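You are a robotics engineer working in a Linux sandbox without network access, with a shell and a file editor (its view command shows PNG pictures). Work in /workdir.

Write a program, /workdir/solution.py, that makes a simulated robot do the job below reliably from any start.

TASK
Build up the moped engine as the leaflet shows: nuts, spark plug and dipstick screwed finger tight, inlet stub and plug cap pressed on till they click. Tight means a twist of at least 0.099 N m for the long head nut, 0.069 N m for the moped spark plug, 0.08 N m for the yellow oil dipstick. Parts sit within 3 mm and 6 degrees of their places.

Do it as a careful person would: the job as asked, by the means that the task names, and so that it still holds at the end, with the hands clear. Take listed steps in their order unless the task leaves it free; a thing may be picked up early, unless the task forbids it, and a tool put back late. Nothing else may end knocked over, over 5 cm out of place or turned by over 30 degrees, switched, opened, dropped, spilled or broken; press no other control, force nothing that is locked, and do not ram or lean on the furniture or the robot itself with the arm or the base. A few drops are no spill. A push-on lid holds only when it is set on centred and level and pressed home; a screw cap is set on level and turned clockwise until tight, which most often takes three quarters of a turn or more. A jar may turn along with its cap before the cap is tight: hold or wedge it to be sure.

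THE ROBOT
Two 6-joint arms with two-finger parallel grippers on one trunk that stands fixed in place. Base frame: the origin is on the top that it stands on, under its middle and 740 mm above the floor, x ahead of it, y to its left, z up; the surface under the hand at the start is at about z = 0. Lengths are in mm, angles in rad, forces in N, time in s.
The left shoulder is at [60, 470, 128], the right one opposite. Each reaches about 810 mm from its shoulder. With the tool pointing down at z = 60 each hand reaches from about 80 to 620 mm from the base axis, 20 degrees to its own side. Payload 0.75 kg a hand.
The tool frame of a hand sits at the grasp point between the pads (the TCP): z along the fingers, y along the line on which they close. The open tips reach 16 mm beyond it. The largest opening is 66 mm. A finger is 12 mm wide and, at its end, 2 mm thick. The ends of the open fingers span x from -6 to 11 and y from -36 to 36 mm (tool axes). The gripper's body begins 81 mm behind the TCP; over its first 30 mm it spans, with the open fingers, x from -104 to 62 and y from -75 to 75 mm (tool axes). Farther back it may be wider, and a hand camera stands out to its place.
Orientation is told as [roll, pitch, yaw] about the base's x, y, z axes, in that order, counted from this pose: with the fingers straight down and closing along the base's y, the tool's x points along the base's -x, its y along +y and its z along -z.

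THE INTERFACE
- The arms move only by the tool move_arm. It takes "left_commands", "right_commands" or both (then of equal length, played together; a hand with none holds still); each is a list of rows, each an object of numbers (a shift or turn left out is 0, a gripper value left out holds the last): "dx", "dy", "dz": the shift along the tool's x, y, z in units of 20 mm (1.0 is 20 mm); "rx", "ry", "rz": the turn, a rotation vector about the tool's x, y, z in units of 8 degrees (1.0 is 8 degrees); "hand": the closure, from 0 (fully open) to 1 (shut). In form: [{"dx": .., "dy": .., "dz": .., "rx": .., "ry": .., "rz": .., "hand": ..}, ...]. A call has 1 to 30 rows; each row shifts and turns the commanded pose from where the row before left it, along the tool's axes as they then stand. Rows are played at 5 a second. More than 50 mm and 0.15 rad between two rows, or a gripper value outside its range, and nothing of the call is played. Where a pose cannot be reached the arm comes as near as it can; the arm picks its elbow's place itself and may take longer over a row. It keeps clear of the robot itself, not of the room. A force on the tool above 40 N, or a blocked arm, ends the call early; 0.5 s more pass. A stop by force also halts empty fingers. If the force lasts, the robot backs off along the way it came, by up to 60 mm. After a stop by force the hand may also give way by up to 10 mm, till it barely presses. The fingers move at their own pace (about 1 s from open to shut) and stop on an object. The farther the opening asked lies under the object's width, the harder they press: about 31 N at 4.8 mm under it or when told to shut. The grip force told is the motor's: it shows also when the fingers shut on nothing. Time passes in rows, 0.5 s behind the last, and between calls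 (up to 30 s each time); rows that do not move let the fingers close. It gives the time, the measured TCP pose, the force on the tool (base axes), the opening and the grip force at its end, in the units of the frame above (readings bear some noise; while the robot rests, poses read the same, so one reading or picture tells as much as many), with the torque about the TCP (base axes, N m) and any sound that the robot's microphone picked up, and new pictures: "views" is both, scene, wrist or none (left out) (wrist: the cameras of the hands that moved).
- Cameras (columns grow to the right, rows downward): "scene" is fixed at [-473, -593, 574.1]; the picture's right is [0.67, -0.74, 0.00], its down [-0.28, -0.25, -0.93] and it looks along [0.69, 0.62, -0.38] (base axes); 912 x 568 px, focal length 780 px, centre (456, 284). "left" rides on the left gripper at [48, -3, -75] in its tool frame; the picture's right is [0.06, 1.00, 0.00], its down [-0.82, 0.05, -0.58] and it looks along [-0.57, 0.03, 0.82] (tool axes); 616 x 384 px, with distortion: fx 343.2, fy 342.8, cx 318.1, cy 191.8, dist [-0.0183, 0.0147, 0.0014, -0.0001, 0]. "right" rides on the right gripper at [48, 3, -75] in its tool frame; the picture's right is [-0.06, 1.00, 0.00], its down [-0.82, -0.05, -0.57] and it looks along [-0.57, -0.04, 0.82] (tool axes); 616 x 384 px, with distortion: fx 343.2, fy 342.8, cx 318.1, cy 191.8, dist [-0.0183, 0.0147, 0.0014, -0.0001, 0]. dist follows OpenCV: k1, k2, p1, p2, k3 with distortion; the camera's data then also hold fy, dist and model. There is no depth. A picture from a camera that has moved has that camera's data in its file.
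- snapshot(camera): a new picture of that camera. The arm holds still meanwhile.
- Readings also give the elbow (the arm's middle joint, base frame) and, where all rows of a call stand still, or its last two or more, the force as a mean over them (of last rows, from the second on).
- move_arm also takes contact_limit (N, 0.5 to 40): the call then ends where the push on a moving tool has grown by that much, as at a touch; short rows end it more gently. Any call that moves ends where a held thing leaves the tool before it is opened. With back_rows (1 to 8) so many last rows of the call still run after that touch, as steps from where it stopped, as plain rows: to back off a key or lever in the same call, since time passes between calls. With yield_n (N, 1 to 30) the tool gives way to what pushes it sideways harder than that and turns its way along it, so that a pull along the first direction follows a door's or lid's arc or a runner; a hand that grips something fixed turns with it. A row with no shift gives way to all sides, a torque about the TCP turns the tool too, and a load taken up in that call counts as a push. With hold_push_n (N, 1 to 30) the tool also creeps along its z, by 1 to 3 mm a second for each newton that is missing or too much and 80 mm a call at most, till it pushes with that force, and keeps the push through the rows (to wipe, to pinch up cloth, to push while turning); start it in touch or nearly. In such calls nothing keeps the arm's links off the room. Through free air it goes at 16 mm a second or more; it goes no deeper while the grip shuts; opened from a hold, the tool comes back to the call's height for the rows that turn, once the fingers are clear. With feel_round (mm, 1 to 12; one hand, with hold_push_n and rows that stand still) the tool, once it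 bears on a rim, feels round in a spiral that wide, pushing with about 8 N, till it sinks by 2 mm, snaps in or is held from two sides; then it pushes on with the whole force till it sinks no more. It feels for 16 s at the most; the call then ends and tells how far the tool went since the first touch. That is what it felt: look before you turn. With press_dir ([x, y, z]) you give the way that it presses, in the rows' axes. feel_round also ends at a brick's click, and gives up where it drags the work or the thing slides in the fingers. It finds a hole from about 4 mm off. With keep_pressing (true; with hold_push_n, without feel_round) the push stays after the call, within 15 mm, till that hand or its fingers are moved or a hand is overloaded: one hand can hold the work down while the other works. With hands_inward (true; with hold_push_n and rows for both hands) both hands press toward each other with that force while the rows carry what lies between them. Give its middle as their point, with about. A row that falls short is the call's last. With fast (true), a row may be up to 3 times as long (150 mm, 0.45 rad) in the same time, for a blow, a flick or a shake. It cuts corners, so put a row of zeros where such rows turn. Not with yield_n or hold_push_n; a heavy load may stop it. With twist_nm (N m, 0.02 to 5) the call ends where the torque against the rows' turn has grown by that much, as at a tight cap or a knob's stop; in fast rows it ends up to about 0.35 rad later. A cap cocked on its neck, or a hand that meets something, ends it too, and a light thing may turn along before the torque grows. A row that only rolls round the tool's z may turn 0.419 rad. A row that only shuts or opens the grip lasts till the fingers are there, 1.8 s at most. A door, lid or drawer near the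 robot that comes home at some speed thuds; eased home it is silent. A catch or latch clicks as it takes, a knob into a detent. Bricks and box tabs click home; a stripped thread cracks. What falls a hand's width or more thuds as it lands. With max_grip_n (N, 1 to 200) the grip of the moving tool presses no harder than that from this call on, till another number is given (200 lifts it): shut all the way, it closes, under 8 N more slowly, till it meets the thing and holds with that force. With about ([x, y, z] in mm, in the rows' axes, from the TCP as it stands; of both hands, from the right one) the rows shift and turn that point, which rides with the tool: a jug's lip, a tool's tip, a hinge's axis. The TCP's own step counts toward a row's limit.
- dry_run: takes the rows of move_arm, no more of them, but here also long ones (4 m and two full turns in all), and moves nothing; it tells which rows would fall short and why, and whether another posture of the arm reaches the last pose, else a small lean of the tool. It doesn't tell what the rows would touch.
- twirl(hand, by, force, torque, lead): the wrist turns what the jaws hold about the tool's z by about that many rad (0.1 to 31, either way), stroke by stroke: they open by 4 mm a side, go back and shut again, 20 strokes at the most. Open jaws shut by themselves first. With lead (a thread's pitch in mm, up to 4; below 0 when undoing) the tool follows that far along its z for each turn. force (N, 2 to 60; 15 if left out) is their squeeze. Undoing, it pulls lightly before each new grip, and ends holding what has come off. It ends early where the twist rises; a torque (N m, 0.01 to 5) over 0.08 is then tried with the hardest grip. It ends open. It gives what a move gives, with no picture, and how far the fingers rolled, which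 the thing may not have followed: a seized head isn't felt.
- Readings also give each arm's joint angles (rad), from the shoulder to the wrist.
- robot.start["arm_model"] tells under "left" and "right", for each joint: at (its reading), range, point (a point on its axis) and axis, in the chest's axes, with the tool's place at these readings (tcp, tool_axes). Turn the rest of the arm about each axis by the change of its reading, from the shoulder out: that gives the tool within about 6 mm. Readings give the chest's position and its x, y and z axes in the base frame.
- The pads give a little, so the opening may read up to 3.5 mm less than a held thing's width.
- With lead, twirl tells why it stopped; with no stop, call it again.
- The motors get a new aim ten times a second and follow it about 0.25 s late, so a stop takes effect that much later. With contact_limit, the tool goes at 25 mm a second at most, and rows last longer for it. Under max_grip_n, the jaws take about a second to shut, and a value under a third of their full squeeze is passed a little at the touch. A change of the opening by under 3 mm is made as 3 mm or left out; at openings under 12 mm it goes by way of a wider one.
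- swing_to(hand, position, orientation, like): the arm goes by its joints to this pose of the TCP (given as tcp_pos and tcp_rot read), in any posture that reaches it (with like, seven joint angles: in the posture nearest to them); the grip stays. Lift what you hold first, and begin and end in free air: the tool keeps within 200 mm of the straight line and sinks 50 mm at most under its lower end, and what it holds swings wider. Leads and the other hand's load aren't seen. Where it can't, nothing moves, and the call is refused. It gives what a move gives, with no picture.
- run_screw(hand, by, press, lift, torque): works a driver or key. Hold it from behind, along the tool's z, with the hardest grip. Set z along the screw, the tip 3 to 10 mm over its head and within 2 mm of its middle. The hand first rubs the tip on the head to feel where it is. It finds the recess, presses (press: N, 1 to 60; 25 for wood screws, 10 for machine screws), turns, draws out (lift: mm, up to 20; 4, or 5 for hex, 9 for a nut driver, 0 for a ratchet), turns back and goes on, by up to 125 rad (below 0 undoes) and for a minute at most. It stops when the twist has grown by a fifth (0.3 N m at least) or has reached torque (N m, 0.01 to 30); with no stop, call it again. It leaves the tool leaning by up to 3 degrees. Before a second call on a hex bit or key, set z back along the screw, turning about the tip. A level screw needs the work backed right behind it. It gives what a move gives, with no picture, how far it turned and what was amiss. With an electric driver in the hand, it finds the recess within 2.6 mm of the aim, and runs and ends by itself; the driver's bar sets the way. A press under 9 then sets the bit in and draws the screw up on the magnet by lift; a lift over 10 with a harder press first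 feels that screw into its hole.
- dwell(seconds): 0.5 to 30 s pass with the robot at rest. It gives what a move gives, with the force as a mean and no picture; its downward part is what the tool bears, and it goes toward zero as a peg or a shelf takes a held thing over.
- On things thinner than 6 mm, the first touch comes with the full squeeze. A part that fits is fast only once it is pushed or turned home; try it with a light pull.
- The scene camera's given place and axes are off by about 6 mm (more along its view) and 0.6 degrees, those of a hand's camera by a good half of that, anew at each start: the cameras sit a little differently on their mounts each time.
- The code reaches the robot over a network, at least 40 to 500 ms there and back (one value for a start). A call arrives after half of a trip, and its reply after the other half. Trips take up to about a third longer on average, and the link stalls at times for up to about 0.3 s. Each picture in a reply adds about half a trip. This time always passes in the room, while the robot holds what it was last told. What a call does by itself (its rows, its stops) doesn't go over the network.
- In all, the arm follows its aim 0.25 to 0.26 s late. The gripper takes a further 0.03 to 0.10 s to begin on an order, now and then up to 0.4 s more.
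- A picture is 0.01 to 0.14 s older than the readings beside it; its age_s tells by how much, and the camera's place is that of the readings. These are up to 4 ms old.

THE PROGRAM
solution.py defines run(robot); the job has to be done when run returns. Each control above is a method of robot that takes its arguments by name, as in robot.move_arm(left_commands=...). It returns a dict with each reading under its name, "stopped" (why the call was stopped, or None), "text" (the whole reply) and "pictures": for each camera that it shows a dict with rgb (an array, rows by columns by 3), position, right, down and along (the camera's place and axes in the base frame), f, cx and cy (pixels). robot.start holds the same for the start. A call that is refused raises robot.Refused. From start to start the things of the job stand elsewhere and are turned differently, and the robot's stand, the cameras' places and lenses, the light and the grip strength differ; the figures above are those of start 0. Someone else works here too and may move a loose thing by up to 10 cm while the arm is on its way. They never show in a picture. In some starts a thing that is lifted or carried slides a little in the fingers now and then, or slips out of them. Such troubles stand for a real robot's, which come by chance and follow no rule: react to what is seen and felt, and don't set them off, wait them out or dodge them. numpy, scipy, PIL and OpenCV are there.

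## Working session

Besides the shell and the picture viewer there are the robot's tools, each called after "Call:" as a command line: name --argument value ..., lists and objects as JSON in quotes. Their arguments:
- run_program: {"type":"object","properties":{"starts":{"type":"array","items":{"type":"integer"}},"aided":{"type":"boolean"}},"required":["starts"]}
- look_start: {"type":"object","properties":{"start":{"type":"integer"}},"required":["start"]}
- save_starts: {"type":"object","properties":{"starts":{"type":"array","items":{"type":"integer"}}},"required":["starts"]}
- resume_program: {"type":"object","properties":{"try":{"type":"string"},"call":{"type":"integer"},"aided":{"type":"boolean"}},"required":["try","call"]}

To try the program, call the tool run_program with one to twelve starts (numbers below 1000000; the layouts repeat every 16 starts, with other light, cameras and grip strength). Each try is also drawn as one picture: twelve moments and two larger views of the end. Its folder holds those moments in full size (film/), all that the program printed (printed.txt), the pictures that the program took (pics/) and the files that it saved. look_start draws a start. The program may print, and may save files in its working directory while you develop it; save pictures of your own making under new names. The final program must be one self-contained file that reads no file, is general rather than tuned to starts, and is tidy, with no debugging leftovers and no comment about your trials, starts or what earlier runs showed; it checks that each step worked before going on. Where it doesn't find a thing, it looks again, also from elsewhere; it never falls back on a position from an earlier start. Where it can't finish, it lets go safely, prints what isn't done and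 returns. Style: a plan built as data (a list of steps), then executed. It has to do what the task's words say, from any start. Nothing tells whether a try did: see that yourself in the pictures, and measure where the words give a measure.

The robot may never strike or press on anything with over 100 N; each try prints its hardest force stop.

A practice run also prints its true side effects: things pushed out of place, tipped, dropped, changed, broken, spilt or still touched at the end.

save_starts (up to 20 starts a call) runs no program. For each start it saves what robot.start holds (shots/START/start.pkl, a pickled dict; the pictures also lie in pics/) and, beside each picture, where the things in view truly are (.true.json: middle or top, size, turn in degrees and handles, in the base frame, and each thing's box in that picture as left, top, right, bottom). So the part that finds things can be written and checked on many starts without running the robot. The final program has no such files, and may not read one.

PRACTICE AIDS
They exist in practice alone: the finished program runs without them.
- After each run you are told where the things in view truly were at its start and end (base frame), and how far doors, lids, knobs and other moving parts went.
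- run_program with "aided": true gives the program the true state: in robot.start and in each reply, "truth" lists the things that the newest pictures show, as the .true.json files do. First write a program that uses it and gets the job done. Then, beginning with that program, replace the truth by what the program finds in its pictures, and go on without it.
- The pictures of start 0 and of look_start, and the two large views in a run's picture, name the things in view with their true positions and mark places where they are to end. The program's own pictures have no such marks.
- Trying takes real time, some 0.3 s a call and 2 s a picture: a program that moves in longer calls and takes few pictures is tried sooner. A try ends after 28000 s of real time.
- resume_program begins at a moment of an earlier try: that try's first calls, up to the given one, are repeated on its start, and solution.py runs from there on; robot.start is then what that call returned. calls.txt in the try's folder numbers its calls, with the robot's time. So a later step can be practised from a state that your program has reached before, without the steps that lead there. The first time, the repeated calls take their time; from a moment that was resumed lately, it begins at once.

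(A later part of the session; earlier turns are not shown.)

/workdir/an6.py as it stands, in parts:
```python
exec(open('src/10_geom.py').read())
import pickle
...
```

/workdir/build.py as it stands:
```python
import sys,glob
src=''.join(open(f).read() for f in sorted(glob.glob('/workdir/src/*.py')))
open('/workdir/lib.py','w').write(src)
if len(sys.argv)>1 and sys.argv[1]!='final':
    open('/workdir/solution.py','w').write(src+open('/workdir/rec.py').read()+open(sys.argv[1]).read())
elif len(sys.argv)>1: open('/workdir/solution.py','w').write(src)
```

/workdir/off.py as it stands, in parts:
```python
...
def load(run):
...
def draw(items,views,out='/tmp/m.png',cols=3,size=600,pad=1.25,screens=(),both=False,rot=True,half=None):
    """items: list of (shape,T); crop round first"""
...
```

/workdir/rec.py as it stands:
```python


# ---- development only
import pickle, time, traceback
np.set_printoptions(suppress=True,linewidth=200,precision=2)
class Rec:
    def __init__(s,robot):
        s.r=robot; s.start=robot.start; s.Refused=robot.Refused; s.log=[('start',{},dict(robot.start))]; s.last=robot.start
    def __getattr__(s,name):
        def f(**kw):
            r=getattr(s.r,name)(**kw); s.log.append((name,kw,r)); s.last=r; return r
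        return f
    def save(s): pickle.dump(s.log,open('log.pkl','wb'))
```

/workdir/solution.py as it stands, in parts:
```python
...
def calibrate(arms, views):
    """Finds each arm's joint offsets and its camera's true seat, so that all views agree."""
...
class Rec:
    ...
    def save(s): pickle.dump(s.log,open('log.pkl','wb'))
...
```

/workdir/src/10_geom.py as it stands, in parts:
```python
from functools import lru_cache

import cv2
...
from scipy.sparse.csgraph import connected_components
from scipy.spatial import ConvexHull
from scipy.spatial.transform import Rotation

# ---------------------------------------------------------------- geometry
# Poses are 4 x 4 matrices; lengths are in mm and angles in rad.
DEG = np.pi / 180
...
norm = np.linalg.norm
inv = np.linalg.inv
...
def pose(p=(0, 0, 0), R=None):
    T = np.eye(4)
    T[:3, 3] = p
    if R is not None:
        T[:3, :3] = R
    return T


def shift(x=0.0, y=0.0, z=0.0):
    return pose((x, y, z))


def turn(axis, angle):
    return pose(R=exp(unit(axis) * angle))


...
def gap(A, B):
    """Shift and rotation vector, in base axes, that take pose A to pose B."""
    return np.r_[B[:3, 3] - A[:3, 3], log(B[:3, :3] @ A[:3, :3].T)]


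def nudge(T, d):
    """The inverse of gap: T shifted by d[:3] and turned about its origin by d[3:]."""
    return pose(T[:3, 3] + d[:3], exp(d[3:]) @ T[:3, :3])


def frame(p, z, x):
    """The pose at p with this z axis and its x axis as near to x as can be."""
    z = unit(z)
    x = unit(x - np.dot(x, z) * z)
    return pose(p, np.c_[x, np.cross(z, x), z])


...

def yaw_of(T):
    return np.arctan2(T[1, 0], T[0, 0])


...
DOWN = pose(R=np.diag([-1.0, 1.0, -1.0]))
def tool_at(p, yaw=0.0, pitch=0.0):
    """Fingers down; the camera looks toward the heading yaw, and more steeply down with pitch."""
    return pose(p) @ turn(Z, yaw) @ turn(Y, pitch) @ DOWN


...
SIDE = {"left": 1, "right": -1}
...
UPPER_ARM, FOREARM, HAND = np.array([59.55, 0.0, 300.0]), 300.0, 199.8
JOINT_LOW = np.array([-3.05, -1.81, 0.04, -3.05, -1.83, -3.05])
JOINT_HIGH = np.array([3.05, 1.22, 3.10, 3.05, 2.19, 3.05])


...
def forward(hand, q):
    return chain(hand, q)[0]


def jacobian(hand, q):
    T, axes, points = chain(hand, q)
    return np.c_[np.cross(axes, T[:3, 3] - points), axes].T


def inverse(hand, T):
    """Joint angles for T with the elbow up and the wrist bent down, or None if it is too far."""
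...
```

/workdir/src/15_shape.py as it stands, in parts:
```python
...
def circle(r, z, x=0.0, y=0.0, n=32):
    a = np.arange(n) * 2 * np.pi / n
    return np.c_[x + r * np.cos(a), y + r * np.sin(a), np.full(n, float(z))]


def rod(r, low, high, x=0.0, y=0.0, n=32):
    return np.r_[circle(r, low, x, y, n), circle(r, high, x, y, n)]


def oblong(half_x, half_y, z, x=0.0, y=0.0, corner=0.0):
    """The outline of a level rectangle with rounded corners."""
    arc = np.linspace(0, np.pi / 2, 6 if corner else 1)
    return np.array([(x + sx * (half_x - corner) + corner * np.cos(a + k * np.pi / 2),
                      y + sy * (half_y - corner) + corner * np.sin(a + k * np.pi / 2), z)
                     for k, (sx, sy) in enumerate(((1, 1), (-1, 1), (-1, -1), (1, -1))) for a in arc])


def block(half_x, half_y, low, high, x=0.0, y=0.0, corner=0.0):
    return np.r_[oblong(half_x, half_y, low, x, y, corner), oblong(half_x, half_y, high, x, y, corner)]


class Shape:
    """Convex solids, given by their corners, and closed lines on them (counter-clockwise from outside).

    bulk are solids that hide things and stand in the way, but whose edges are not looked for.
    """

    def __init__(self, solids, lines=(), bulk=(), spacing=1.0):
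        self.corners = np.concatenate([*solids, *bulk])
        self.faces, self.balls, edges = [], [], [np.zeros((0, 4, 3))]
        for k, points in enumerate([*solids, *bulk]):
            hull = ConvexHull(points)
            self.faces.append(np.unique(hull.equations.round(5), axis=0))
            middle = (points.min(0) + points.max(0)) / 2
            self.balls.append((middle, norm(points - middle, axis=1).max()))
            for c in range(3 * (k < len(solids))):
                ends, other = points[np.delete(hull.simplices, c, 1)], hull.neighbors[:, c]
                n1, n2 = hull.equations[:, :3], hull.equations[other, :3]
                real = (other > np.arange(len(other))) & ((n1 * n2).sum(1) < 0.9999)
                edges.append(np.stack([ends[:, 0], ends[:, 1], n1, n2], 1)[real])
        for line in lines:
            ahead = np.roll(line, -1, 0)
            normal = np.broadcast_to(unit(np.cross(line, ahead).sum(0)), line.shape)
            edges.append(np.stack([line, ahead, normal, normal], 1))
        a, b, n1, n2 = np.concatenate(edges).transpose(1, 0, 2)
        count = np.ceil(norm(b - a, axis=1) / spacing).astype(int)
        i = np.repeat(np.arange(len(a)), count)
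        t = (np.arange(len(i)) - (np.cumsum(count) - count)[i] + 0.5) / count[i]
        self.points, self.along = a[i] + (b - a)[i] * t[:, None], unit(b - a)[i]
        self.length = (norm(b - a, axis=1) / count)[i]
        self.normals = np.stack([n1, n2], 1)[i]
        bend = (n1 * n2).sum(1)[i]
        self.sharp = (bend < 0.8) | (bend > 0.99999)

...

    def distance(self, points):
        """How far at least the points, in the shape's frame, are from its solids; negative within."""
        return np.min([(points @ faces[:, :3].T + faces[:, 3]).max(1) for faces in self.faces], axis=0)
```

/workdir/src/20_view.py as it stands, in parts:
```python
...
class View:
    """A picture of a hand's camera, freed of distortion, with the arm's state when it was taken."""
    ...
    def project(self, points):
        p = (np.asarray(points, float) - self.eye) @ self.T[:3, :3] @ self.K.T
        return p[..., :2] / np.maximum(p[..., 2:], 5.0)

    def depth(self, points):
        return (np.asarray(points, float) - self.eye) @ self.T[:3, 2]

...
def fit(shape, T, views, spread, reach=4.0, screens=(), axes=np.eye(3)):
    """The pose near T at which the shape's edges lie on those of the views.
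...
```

```bash
cd /workdir && python3 - <<'EOF'
s=open('src/10_geom.py').read()
s=s.replace("from functools import lru_cache\n","from functools import cached_property, lru_cache\n").replace("import ConvexHull","import ConvexHull, cKDTree")
s=s.replace('''def yaw_of(T):''','''def wrap(angle, period=2 * np.pi):
    return (angle + period / 2) % period - period / 2


def yaw_of(T):''')
s=s.replace('''JOINT_LOW = np.array([-3.05, -1.81, 0.04, -3.05, -1.83, -3.05])
JOINT_HIGH = np.array([3.05, 1.22, 3.10, 3.05, 2.19, 3.05])
''','''JOINT_LOW = np.array([-2.9, -1.6, 0.42, -2.6, 0.35, -2.95])
JOINT_HIGH = np.array([2.9, 1.18, 2.9, 2.6, 2.15, 2.95])
STIFFNESS = np.array([43.0, 265.0, 227.0, 10.4, 37.0, 10.4])
''')
open('src/10_geom.py','w').write(s)
s=open('src/15_shape.py').read()
s=s.replace('''        self.corners = np.concatenate([*solids, *bulk])
''','''        self.solids = [*solids, *bulk]
        self.corners = np.concatenate(self.solids)
        self.middle = (self.corners.min(0) + self.corners.max(0)) / 2
''').replace("enumerate([*solids, *bulk])","enumerate(self.solids)")
s=s.replace('''class Shape:''','''def skin(solid, spacing):
    """Points all over the surface of a convex solid."""
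    points = []
    for corners in solid[ConvexHull(solid).simplices]:
        a, b, c = np.roll(corners, -norm(np.roll(corners, 1, 0) - np.roll(corners, 2, 0), axis=1).argmin(), 0)
        s, t = (np.linspace(0, 1, int(1.3 * norm(side) / spacing) + 2) for side in (b - a, c - b))
        points.append((a + s[:, None, None] * (b - a + t[:, None] * (c - b))).reshape(-1, 3))
    points = np.concatenate([solid] + points)
    return points[np.unique((points // spacing).astype(int) @ (1, 4096, 4096 ** 2), return_index=True)[1]]


class Shape:''')
i=s.index("    def distance(self, points):")
s=s[:i]+'''    @cached_property
    def cloud(self):
        return np.concatenate([skin(solid, np.clip(np.ptp(solid, axis=0).max() / 60, 1.5, 5)) for solid in self.solids])
'''
open('src/15_shape.py','w').write(s)
EOF
cat > src/30_arm.py <<'EOF'


# -------------------------------------------------------------------- arms

WIDEST = 66.0
TIP = 16.0
PAD = 3.3


class Trouble(Exception):
    """Something did not work out; the step at hand may be tried again."""


def read_pose(reply, hand):
    R = Rotation.from_euler("xyz", reply[hand + "_tcp_rot"]).as_matrix()
    return pose(reply[hand + "_tcp_pos"], R) @ DOWN


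def camera_pose(picture):
    return frame(picture["position"], picture["along"], np.asarray(picture["right"]))


def joints_near(hand, T, q):
    """Joint angles for T that lie next to q."""
    q = q.copy()
    for _ in range(5):
        J, error = jacobian(hand, q), gap(forward(hand, q), T)
        J[3:] *= 200
        error[3:] *= 200
        q += np.linalg.solve(J.T @ J + 4 * np.eye(6), J.T @ error)
    return q


class Lag:
    """How far each joint stays behind its aim: a sag, plus friction against the way it last moved."""

    def __init__(self):
        self.value = np.array([[0, -9, -11, 0, 0, 0], [7.5, 10, 8, 5, 4, 2.5]]).T * 1e-3
        self.doubt = np.tile(np.diag([3e-3, 2e-3]) ** 2, (6, 1, 1))

    def lead(self, way):
        return self.value[:, 0] + way * self.value[:, 1]

    def loosen(self, amount):
        self.doubt += np.diag([1.0, 0.1]) * amount ** 2 * np.array([0.3, 1, 1, 0.3, 0.3, 0.1])[:, None, None]

    def learn(self, way, short):
        """short is how far each joint ended short of its goal, having been sent this way."""
        h = np.c_[np.ones(6), way] * (way != 0)[:, None]
        spread = (self.doubt @ h[:, :, None])[:, :, 0]
        gain = spread / ((spread * h).sum(1) + 0.7e-3 ** 2)[:, None]
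        self.value += gain * np.clip(short, -0.02, 0.02)[:, None]
        self.value[:, 1] = np.clip(self.value[:, 1], 1e-3, 16e-3)
        self.doubt -= gain[:, :, None] * spread[:, None, :]


class Arm:
    """One arm. All poses given to it are true ones; it allows for its joints' offsets, sag and friction."""

    def __init__(self, robot, hand, team):
        self.robot, self.hand, self.team = robot, hand, team
        self.offsets, self.base, self.lag = np.zeros(6), np.eye(4), Lag()
        self.read(robot.start)
        self.aim = read_pose(robot.start, hand)
        self.mount = self.told_mount = inv(self.aim) @ camera_pose(robot.start["pictures"][hand])
        self.opening, self.view, self.load = WIDEST, None, None
        self.home = tool_at((270, 400 * SIDE[hand], 290))

    @property
    def other(self):
        return next(arm for arm in self.team.values() if arm is not self)

    def tool_for(self, q):
        return self.base @ forward(self.hand, q + self.offsets)

    @property
    def tool(self):
        return self.tool_for(self.q)

    def joints(self, T):
        """The joint readings that put the tool at T, or None."""
        q = inverse(self.hand, inv(self.base) @ T)
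        if q is None:
            return None
        q = q - self.offsets
        return q if (q > JOINT_LOW).all() and (q < JOINT_HIGH).all() else None

    def read(self, reply):
        q = np.array(reply[self.hand + "_joint angles"])[[0, 1, 3, 4, 5, 6]]
        q[[0, 3, 5]] *= -SIDE[self.hand]
        self.q = joints_near(self.hand, read_pose(reply, self.hand), q)
        self.width = reply[self.hand + "_gripper_width"]
        self.wrench = np.r_[reply[self.hand + "_ft_force"], reply[self.hand + "_wrist_torque"]]

    def call(self, name, **arguments):
        reply = getattr(self.robot, name)(**arguments)
        for arm in self.team.values():
            arm.read(reply)
        picture = reply.get("pictures", {}).get(self.hand)
        if picture is not None:
            self.q = joints_near(self.hand, camera_pose(picture) @ inv(self.told_mount), self.q)
            self.view = View(self, picture)
        return reply

    def look(self):
        self.call("snapshot", camera=self.hand)
        return self.view

    def rows(self, steps, look=False, **options):
        """Plays steps, each a change of pose in the tool's axes."""
        rows = [dict(zip(("dx", "dy", "dz", "rx", "ry", "rz", "hand"),
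                         map(float, (*step[:3, 3] / 20, *log(step[:3, :3]) / (8 * DEG), 1 - self.opening / WIDEST))))
                for step in steps]
        for i in range(0, len(rows), 30):
            views = "wrist" if look and i + 30 >= len(rows) else "none"
            reply = self.call("move_arm", **{self.hand + "_commands": rows[i:i + 30]}, views=views, **options)
            if reply["stopped"]:
                self.anchor()
                raise Trouble(f"the {self.hand} arm was stopped: {reply['stopped']}")
        return reply

    def play(self, aims, look=False, **options):
        """Runs through joint aims, one a row."""
        steps = []
        for q in aims:
            start, way = self.aim, gap(self.aim, forward(self.hand, q))
            n = int(max(norm(way[:3]) / 48, norm(way[3:]) / 0.148)) + 1
            for t in np.arange(1, n + 1) / n:
                T = nudge(start, way * t)
                steps.append(inv(self.aim) @ T)
                self.aim = T
        return self.rows(steps, look, **options)

    def anchor(self, T=None):
        """Makes the commanded pose a known one again: T as the readings tell it, else where the arm is."""
        T = forward(self.hand, self.q + self.lag.lead(0)) if T is None else T
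        angles = Rotation.from_matrix(T[:3, :3] @ DOWN[:3, :3]).as_euler("xyz")
        self.call("swing_to", hand=self.hand, position=T[:3, 3].tolist(), orientation=angles.tolist())
        self.aim = T

    def between(self, A, B, shares):
        """Poses on the way from A to B: the tool goes straight and turns as the joints would turn it."""
        qa, qb = (inverse(self.hand, inv(self.base) @ T) for T in (A, B))
        if qa is None or qb is None:
            raise Trouble("a pose is out of reach")
        return [pose(A[:3, 3] + (B[:3, 3] - A[:3, 3]) * t, (self.base @ forward(self.hand, qa + (qb - qa) * t))[:3, :3])
                for t in shares]

    def length(self, A, B):
        """The length of that way in mm, with turns counted in."""
        qa, qb = (inverse(self.hand, inv(self.base) @ T) for T in (A, B))
        if qa is None or qb is None:
            raise Trouble("a pose is out of reach")
        turned = max(norm(gap(A, B)[3:]), abs(qb[5] - qa[5]) - abs(qb[0] - qa[0]))
        return max(norm(B[:3, 3] - A[:3, 3]), 300 * turned)

    def go(self, *stops, look=False, pace=1.0, push=None, free=True):
        """Goes through the stops in straight lines, easing in and out of each.

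        push is a force that the tool is to exert at the end; free tells that it touches nothing.
        """
        aims, start, q = [], self.tool, self.q
        for stop in stops:
            length = self.length(start, stop)
            t = np.linspace(0, 1, int(max(length / 33, np.sqrt(length) / 2.2) / pace) + 2)[1:]
            goals = [inverse(self.hand, inv(self.base) @ T) for T in self.between(start, stop, t * t * (3 - 2 * t))]
            if any(goal is None for goal in goals):
                raise Trouble("the way is out of reach")
            goals = np.array(goals) - self.offsets
            steps = np.diff(np.r_[[q], goals], axis=0)
            moves = np.abs(steps).sum(0) > 0.8e-3
            aims += list(goals + self.lag.lead(np.sign(steps) * moves))
            way = np.sign(steps[-1]) * moves * (np.abs(steps[-3:].sum(0)) > 0.8e-3)
            self.lag.loosen(0.5e-3 + 6e-3 * min(1.0, length / 250))
            start, q = stop, goals[-1]
        if push is None:
            aims += [aims[-1], aims[-1], q + self.lag.lead(0)]
        else:
            give = jacobian(self.hand, q)[:3].T @ push / 1000 / STIFFNESS
            aims += [aims[-1] + give * share for share in (0.33, 0.67, 1, 1)]
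        reply = self.play(aims, look)
        if free and push is None:
            self.lag.learn(way, q - self.q)
        return reply

    def settle(self, T, within=0.5, tries=3):
        """Corrects the tool's pose until its fingertips are that near to where they should be."""
        for _ in range(tries):
            error = gap(self.tool @ shift(z=TIP), T @ shift(z=TIP))
            if norm(error[:2]) < within and abs(error[2]) < 2 * within and norm(error[3:]) < within / 50:
                break
            self.go(T)

    def set_fingers(self, opening, force=200, look=False):
        self.opening = float(np.clip(opening, 0, WIDEST))
        return self.rows([np.eye(4)] * 2, look, max_grip_n=force)
EOF
cat > src/50_parts.py <<'EOF'


# -------------------------------------------------- the engine and its parts
# A part's frame has its origin at the middle of its underside and z up, as the part is mounted.
# The engine's frame lies on the table under the cylinder; its y points away from the gearbox.

STUDS = [(28.0, -28.0), (-28.0, -28.0), (28.0, 28.0), (-28.0, 28.0)]
STUD_TOP, POCKET, FILLER = 210.0, -83.0, -144.0


def sideways(points, axis, at):
    """Points of an upright solid, laid along axis x (0) or y (1) and moved to at."""
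    return points[:, [[2, 0, 1], [1, 2, 0]][axis]] + at


def stud_holes(r, z):
    return [circle(r, z, x, y, 16) for x, y in STUDS]


class Kind:
    """A kind of thing: its shape, and in how many turns about its z it looks the same (0: in any)."""

    def __init__(self, name, shape, turns=1):
        self.name, self.shape, self.turns = name, shape, turns
        self.height = shape.corners[:, 2].max()


ENGINE = Kind("engine", Shape(
    [*(rod(3.2, 100, STUD_TOP, x, y, 16) for x, y in STUDS), rod(23.5, 100, 143.6), block(47, 47, 64, 100, corner=12),
     block(40, 62.3, 62, 90, y=-105.6, corner=12), rod(13.7, 90, 101, y=FILLER), block(75, 122.5, 0, 5, y=-51)],
    [oblong(15.2, 10.4, 90, y=POCKET), circle(8.5, 101, y=FILLER)],
    [block(44, 108, 5, 62, y=-61), sideways(rod(44, -64, 0), 0, (0, 0, 52)), sideways(rod(29, -54, 0), 0, (0, -125, 38)),
     sideways(rod(7, -72, 0), 0, (0, -125, 38))], spacing=2))
BOARD = Kind("parts board", Shape([block(110, 105, 0, 12)], spacing=3))
REED = Kind("reed block", Shape(
    [np.r_[oblong(13.5, 2, 0), oblong(13.5, 9.5, 16.5), oblong(13.5, 9.5, 28)], block(20.4, 17.5, 28, 30.5), rod(12.9, 30.5, 44.7)],
    [circle(10.3, 44.7)]), 2)
STUB = Kind("inlet stub", Shape([rod(17.6, 0, 31.7), rod(18, 3.3, 10), rod(18, 21.7, 28.5)], [circle(13.7, 31.7), circle(13.7, 0)[::-1]]), 0)
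DIPSTICK = Kind("dipstick", Shape([rod(2.8, 0.2, 20, n=16), rod(7.1, 20, 28), rod(13.7, 28, 32), block(11.7, 5.7, 32, 47.5, corner=2.5)]), 2)
GASKET_SHAPE = Shape([rod(30.5, 0.3, 2, n=48), *(rod(8.6, 0.3, 2, x, y, 20) for x, y in STUDS)], [circle(24, 2, n=48), *stud_holes(4.1, 2)])
BASE_GASKET, HEAD_GASKET = Kind("green base gasket", GASKET_SHAPE, 4), Kind("copper head gasket", GASKET_SHAPE, 4)
BARREL = Kind("barrel", Shape(
    [block(46, 46, 0, 70, corner=12), sideways(rod(13, 46, 60), 1, (0, 0, 28)), sideways(rod(16, 60, 66), 1, (0, 0, 28))],
    [circle(33.2, 70), circle(23.6, 70), *stud_holes(4.1, 70), sideways(circle(11, 66), 1, (0, 0, 28))], spacing=1.5))
HEAD = Kind("cylinder head", Shape(
    [block(46, 46, 0, 11.6, corner=12), *(rod(8.7, 11.6, 22, x, y, 20) for x, y in STUDS), rod(12.4, 11.6, 15),
     *(fin for s in (1, -1) for fin in (block(37.5, 1.1, 11.6, 33, y=44 * s), block(44.5, 1.1, 11.6, 35.5, y=14.3 * s),
                                        block(13.6, 1.1, 11.6, 35.5, x=30.9 * s)))],
    [circle(7.4, 15), *stud_holes(4.2, 22)], spacing=1.5), 2)
WASHER = Kind("washer", Shape([rod(8.4, 0, 3)], [circle(3.85, 3, n=16)], spacing=0.7), 0)
NUT = Kind("head nut", Shape([rod(7.5, 0.2, 26.8, n=6)], [circle(3.5, 26.8, n=16), circle(3.5, 0.2, n=16)[::-1]], spacing=0.7), 6)
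PLUG = Kind("spark plug", Shape([rod(6.8, 0, 12), rod(9, 12, 19), rod(11.9, 19, 27, n=6), rod(5.8, 27, 57, n=20), rod(2.9, 57, 66, n=16)]), 6)
CAP = Kind("plug cap", Shape([np.r_[rod(9.5, 0, 39), circle(8, 41)], rod(5.8, 41, 51.7)]), 0)
EOF
python3 build.py; cat > /tmp/t7.py <<'EOF'
import sys; sys.path.insert(0,'/workdir')
from off import *
V,log=load('010_start1')
vs=[V[i] for i in (39,40,41,55,56,57,6,7,8,9,10,11,15,16,19)]
T=pose((293.6,109.4,0))@turn(Z,1.0*DEG)
T,q,n=fit(ENGINE.shape,T,vs,[5,5,3,.02,.02,.1],reach=3); print(T,q)
sh=Shape(ENGINE.shape.solids,spacing=2)
draw([(sh,T)],[V[i] for i in (39,41,56,6,7,9)],pad=1.0)
import time; t=time.time(); print(len(ENGINE.shape.cloud),len(HEAD.shape.cloud),len(BOARD.shape.cloud),time.time()-t)
EOF
python3 /tmp/t7.py
```

```text
[[  1.    -0.02   0.01 292.04]
 [  0.02   1.     0.01 110.64]
 [ -0.01  -0.01   1.    -0.63]
 [  0.     0.     0.     1.  ]] 0.6041376606747739
62585 20503 7664 0.09736466407775879
```

View /tmp/m.png

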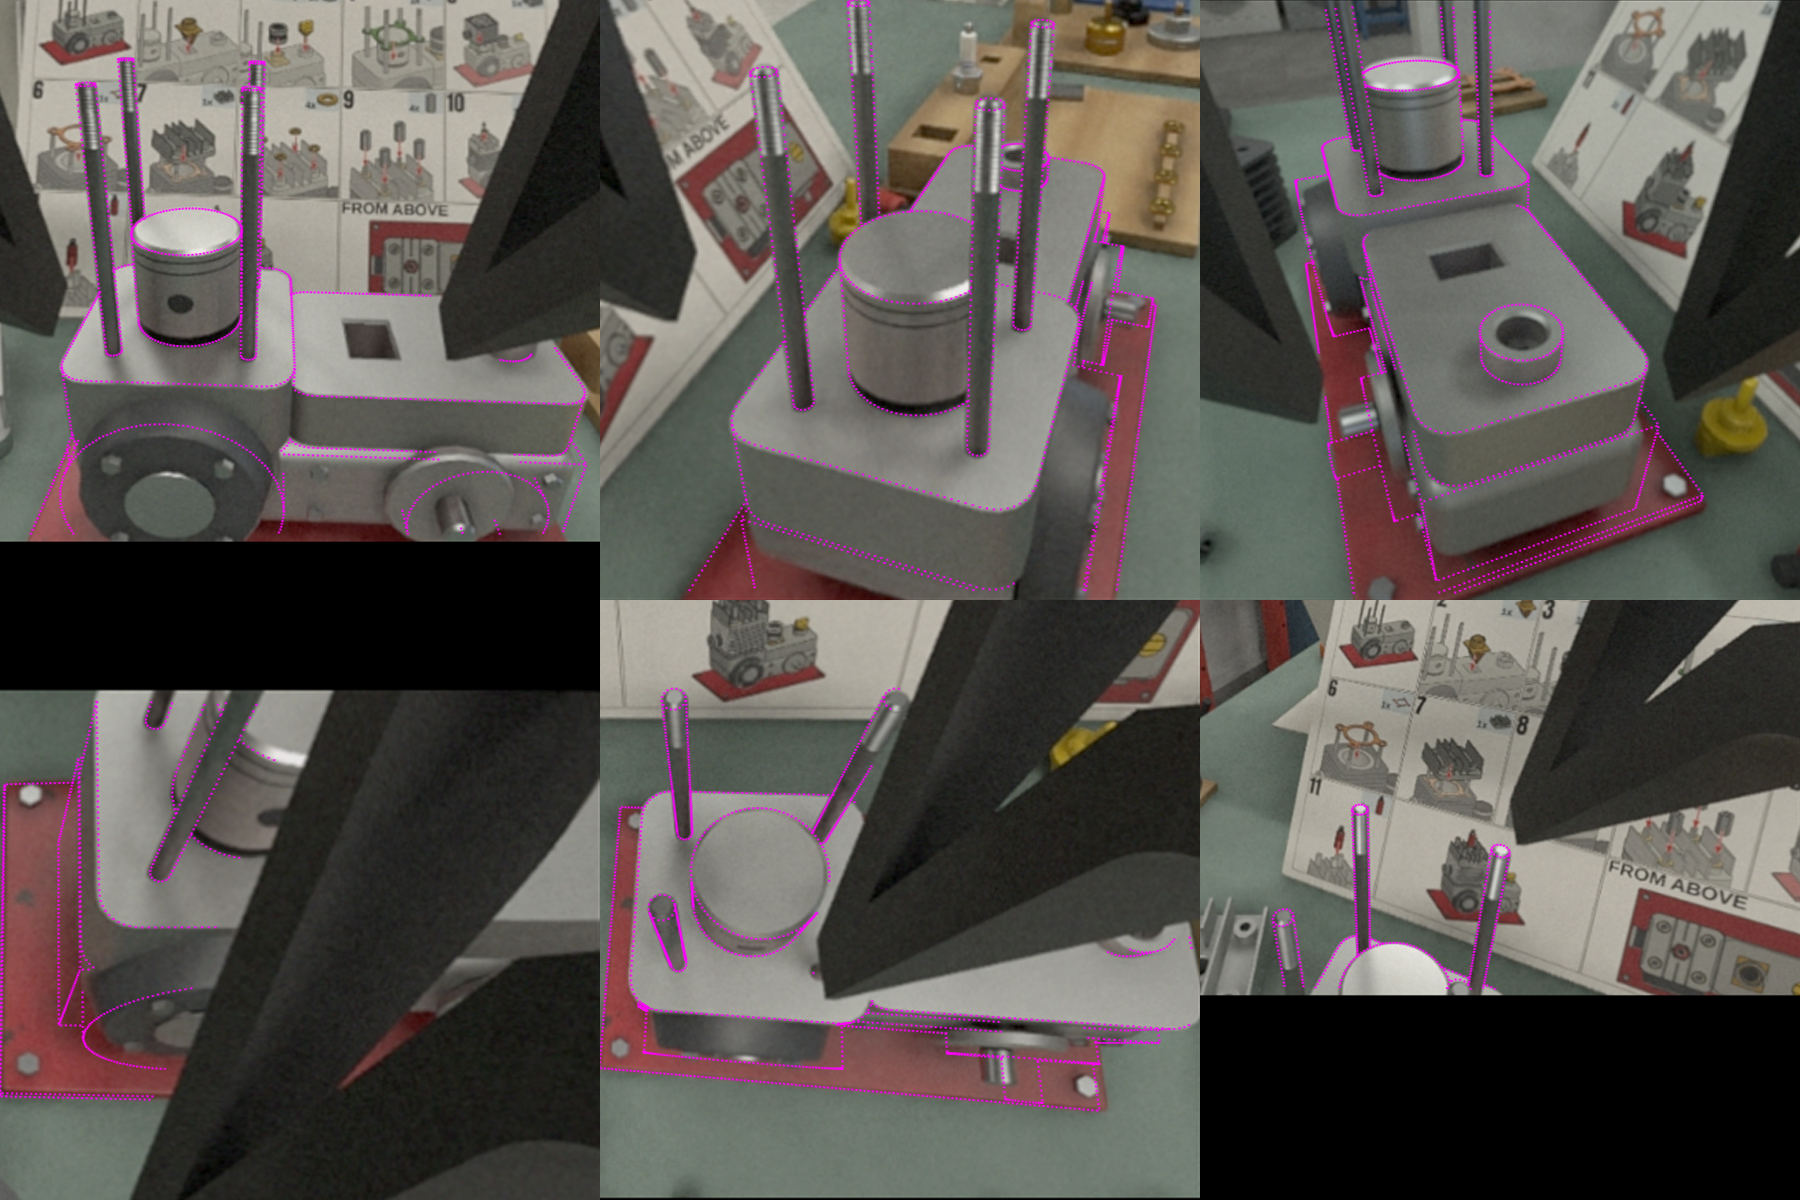

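```bash
cd /workdir && sed -i 's/sideways(rod(44, -64, 0), 0, (0, 0, 52)), sideways(rod(29, -54, 0), 0, (0, -125, 38))/sideways(rod(42, -63, 0), 0, (0, 0, 52)), sideways(rod(29, -53, 0), 0, (0, -112, 42))/; s/sideways(rod(7, -72, 0), 0, (0, -125, 38))/sideways(rod(7, -69, 0), 0, (0, -112, 42))/' src/50_parts.py && python3 build.py && cat >> off.py <<'EOF'
def mosaic(views,z=12,x=(-60,640),y=(-560,620),s=1.5,screens=()):
    xs=np.arange(x[1],x[0],-1/s); ys=np.arange(y[1],y[0],-1/s)
    P=np.stack(np.broadcast_arrays(xs[:,None],ys[None,:],z),-1).astype(float)
    best=np.full(P.shape[:2],1e9); im=np.zeros(P.shape,np.uint8); cnt=np.zeros(P.shape[:2])
    for v in views:
        uv=v.project(P).astype(np.float32); ok=(cv2.remap(v.free,uv,None,cv2.INTER_NEAREST)>0)&(v.depth(P)>20)
        d=norm(P-v.eye,axis=-1); cnt+=ok&(d<500); m=ok&(d*d/(v.eye[2]-z)<best); best[m]=(d*d/(v.eye[2]-z))[m]; im[m]=cv2.remap(v.rgb,uv,None,cv2.INTER_LINEAR)[m]
    im=(255*(im/255.)**0.75).astype(np.uint8)
    for g in range(0,x[1],100): 
        r=int((x[1]-g)*s); im[r:r+1,::3]=255; cv2.putText(im,str(g),(2,r-2),0,.45,(255,255,0))
    for g in range(-500,y[1],100):
        c=int((y[1]-g)*s)
        if 0<=c<im.shape[1]: im[::3,c]=255; cv2.putText(im,str(g),(c+2,12),0,.45,(255,255,0))
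    return im,cnt
EOF
cat > /tmp/t8.py <<'EOF'
import sys; sys.path.insert(0,'/workdir')
from off import *
V,log=load('009_start0')
im,cnt=mosaic([v for i,v in V.items() if i<23])
c=cv2.applyColorMap((np.minimum(cnt,5)*51).astype(np.uint8),cv2.COLORMAP_JET)
cv2.imwrite('/tmp/m.png',np.vstack([im[:,:,::-1],cv2.copyMakeBorder(cv2.resize(c,None,fx=.5,fy=.5),0,0,0,c.shape[1]-c.shape[1]//2,0)]))
EOF
python3 /tmp/t8.py
```

```text
(no output)
```

View /tmp/m.png

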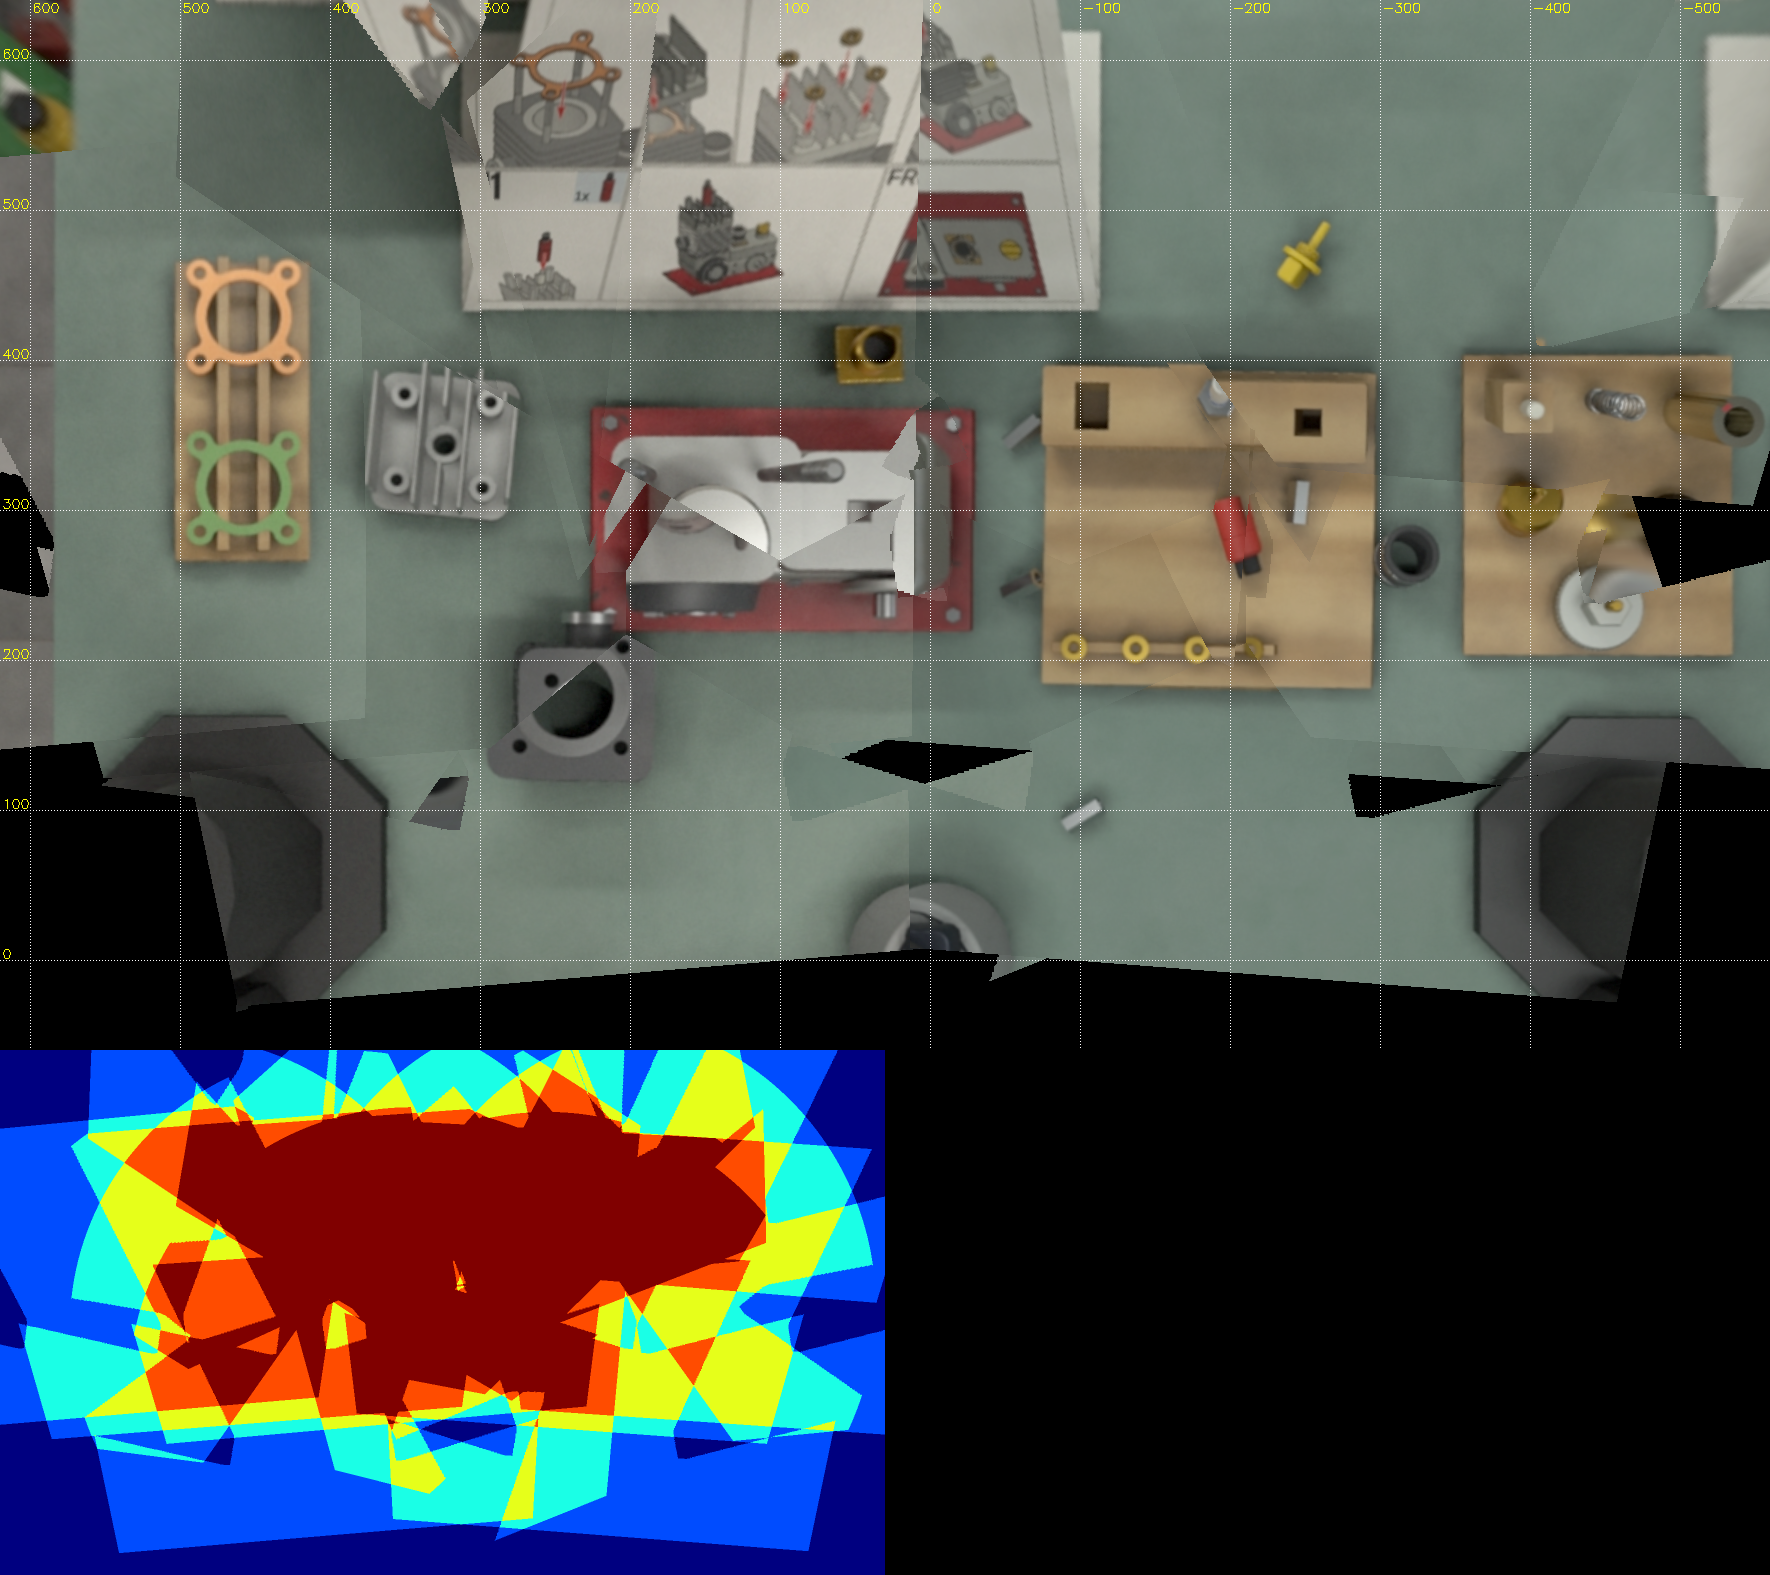

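```bash
cd /workdir && cat > exp/e3.py <<'EOF'
SURVEY={'left':[(250,480,260,0,20),(330,350,280,-40,-15),(380,300,270,-70,15),(250,300,270,0,20),(140,320,250,-50,15),(130,200,260,0,25),(140,130,250,-65,20),(250,130,280,0,20),(350,150,275,-35,8),(250,100,290,20,-20),(300,200,280,50,-5),(350,250,275,-80,0)],
 'right':[(250,-330,250,0,20),(420,-300,230,0,20),(330,-250,260,50,-15),(380,-170,260,60,15),(350,-140,260,25,10),(250,-120,270,0,20),(140,-130,250,65,20),(130,-170,260,0,25),(140,-320,250,50,15),(250,-100,290,10,-20),(300,-200,260,90,0),(330,-200,260,-50,-5)]}
def run(robot):
    R=Rec(robot)
    try: main(R)
    finally: R.save()
def main(robot):
    arms={}
    for h in SIDE: arms[h]=Arm(robot,h,arms)
    views=[]
    for a in arms.values(): a.anchor(a.home)
    for h,a in arms.items():
        for x,y,z,yaw,pit in SURVEY[h]:
            T=tool_at((x,y,z),yaw*DEG,pit*DEG)
            a.go(T,look=True); views.append(a.view); print(h,robot.last['clock'],gap(a.tool,T)*[1,1,1,1e3,1e3,1e3],(a.lag.value.T*1e3).round(1).tolist())
        a.go(a.home)
    print(calibrate(arms,views))
    pickle.dump({h:(a.offsets,a.mount,a.told_mount,a.base) for h,a in arms.items()},open('cal.pkl','wb'))
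EOF
python3 - <<'EOF'
s=open('/workdir/src/10_geom.py').read()
s=s.replace("# ---------------------------------------------------------------- geometry","cv2.setNumThreads(1)\n\n# ---------------------------------------------------------------- geometry")
open('/workdir/src/10_geom.py','w').write(s)
EOF
python3 build.py exp/e3.py; python3 - <<'EOF'
import sys; sys.path.insert(0,'/workdir')
import solution as S, numpy as np
for h in S.SIDE:
    for x,y,z,yaw,pit in S.SURVEY[h]:
        print(h,(x,y,z,yaw,pit),S.inverse(h,S.tool_at((x,y,z),yaw*S.DEG,pit*S.DEG)))
EOF
df -h /workdir | tail -1
```

```text
left (250, 480, 260, 0, 20) [ 0.04 -0.33  1.85  0.01  1.98  0.04]
left (330, 350, 280, -40, -15) [-0.36 -0.36  1.79 -0.09  1.47  0.34]
left (380, 300, 270, -70, 15) [-0.57  0.16  1.25  0.17  1.94  0.69]
left (250, 300, 270, 0, 20) [-0.58 -0.16  1.65 -0.2   1.94 -0.63]
left (140, 320, 250, -50, 15) [-1.03 -0.46  1.96 -0.04  1.89 -0.17]
left (130, 200, 260, 0, 25) [-1.05 -0.16  1.71 -0.39  1.81 -1.1 ]
left (140, 130, 250, -65, 20) [-1.31  0.2   1.28 -0.06  2.01 -0.19]
left (250, 130, 280, 0, 20) [-0.92  0.26  1.09 -0.3   1.99 -1.02]
left (350, 150, 275, -35, 8) [-0.82  0.41  0.85 -0.03  2.02 -0.22]
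left (250, 100, 290, 20, -20) [-1.26  0.21  1.13  0.36  1.8  -1.53]
left (300, 200, 280, 50, -5) [-0.89  0.03  1.36  0.09  1.76 -1.75]
left (350, 250, 275, -80, 0) [-0.65  0.03  1.38  0.    1.73  0.75]
right (250, -330, 250, 0, 20) [ 0.5  -0.22  1.77  0.17  1.89  0.53]
right (420, -300, 230, 0, 20) [0.38 0.36 1.1  0.14 2.   0.41]
right (330, -250, 260, 50, -15) [ 0.65 -0.2   1.71  0.06  1.38 -0.23]
right (380, -170, 260, 60, 15) [ 0.78  0.54  0.7  -0.08  2.15 -0.3 ]
right (350, -140, 260, 25, 10) [0.82 0.45 0.84 0.07 2.02 0.41]
right (250, -120, 270, 0, 20) [0.93 0.28 1.09 0.3  1.96 1.02]
right (140, -130, 250, 65, 20) [1.31 0.2  1.28 0.06 2.01 0.19]
right (130, -170, 260, 0, 25) [ 1.1  -0.07  1.61  0.4   1.79  1.15]
right (140, -320, 250, 50, 15) [ 1.03 -0.46  1.96  0.04  1.89  0.17]
right (250, -100, 290, 10, -20) [ 1.24  0.08  1.3  -0.3   1.58  1.04]
right (300, -200, 260, 90, 0) [ 0.84  0.01  1.45  0.    1.68 -0.73]
right (330, -200, 260, -50, -5) [ 0.83  0.09  1.36 -0.09  1.71  1.69]
/dev/vda        252G  2.1G   80G   3% /
```

```bash
cd /workdir && sed -i 's/(380,-170,260,60,15)/(380,-180,255,60,10)/' exp/e3.py && python3 build.py exp/e3.py && (for i in $(seq 1 40); do sleep 10; free -m | sed -n 2p; done > /tmp/mem.txt &)
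```

```text
(no output)
```

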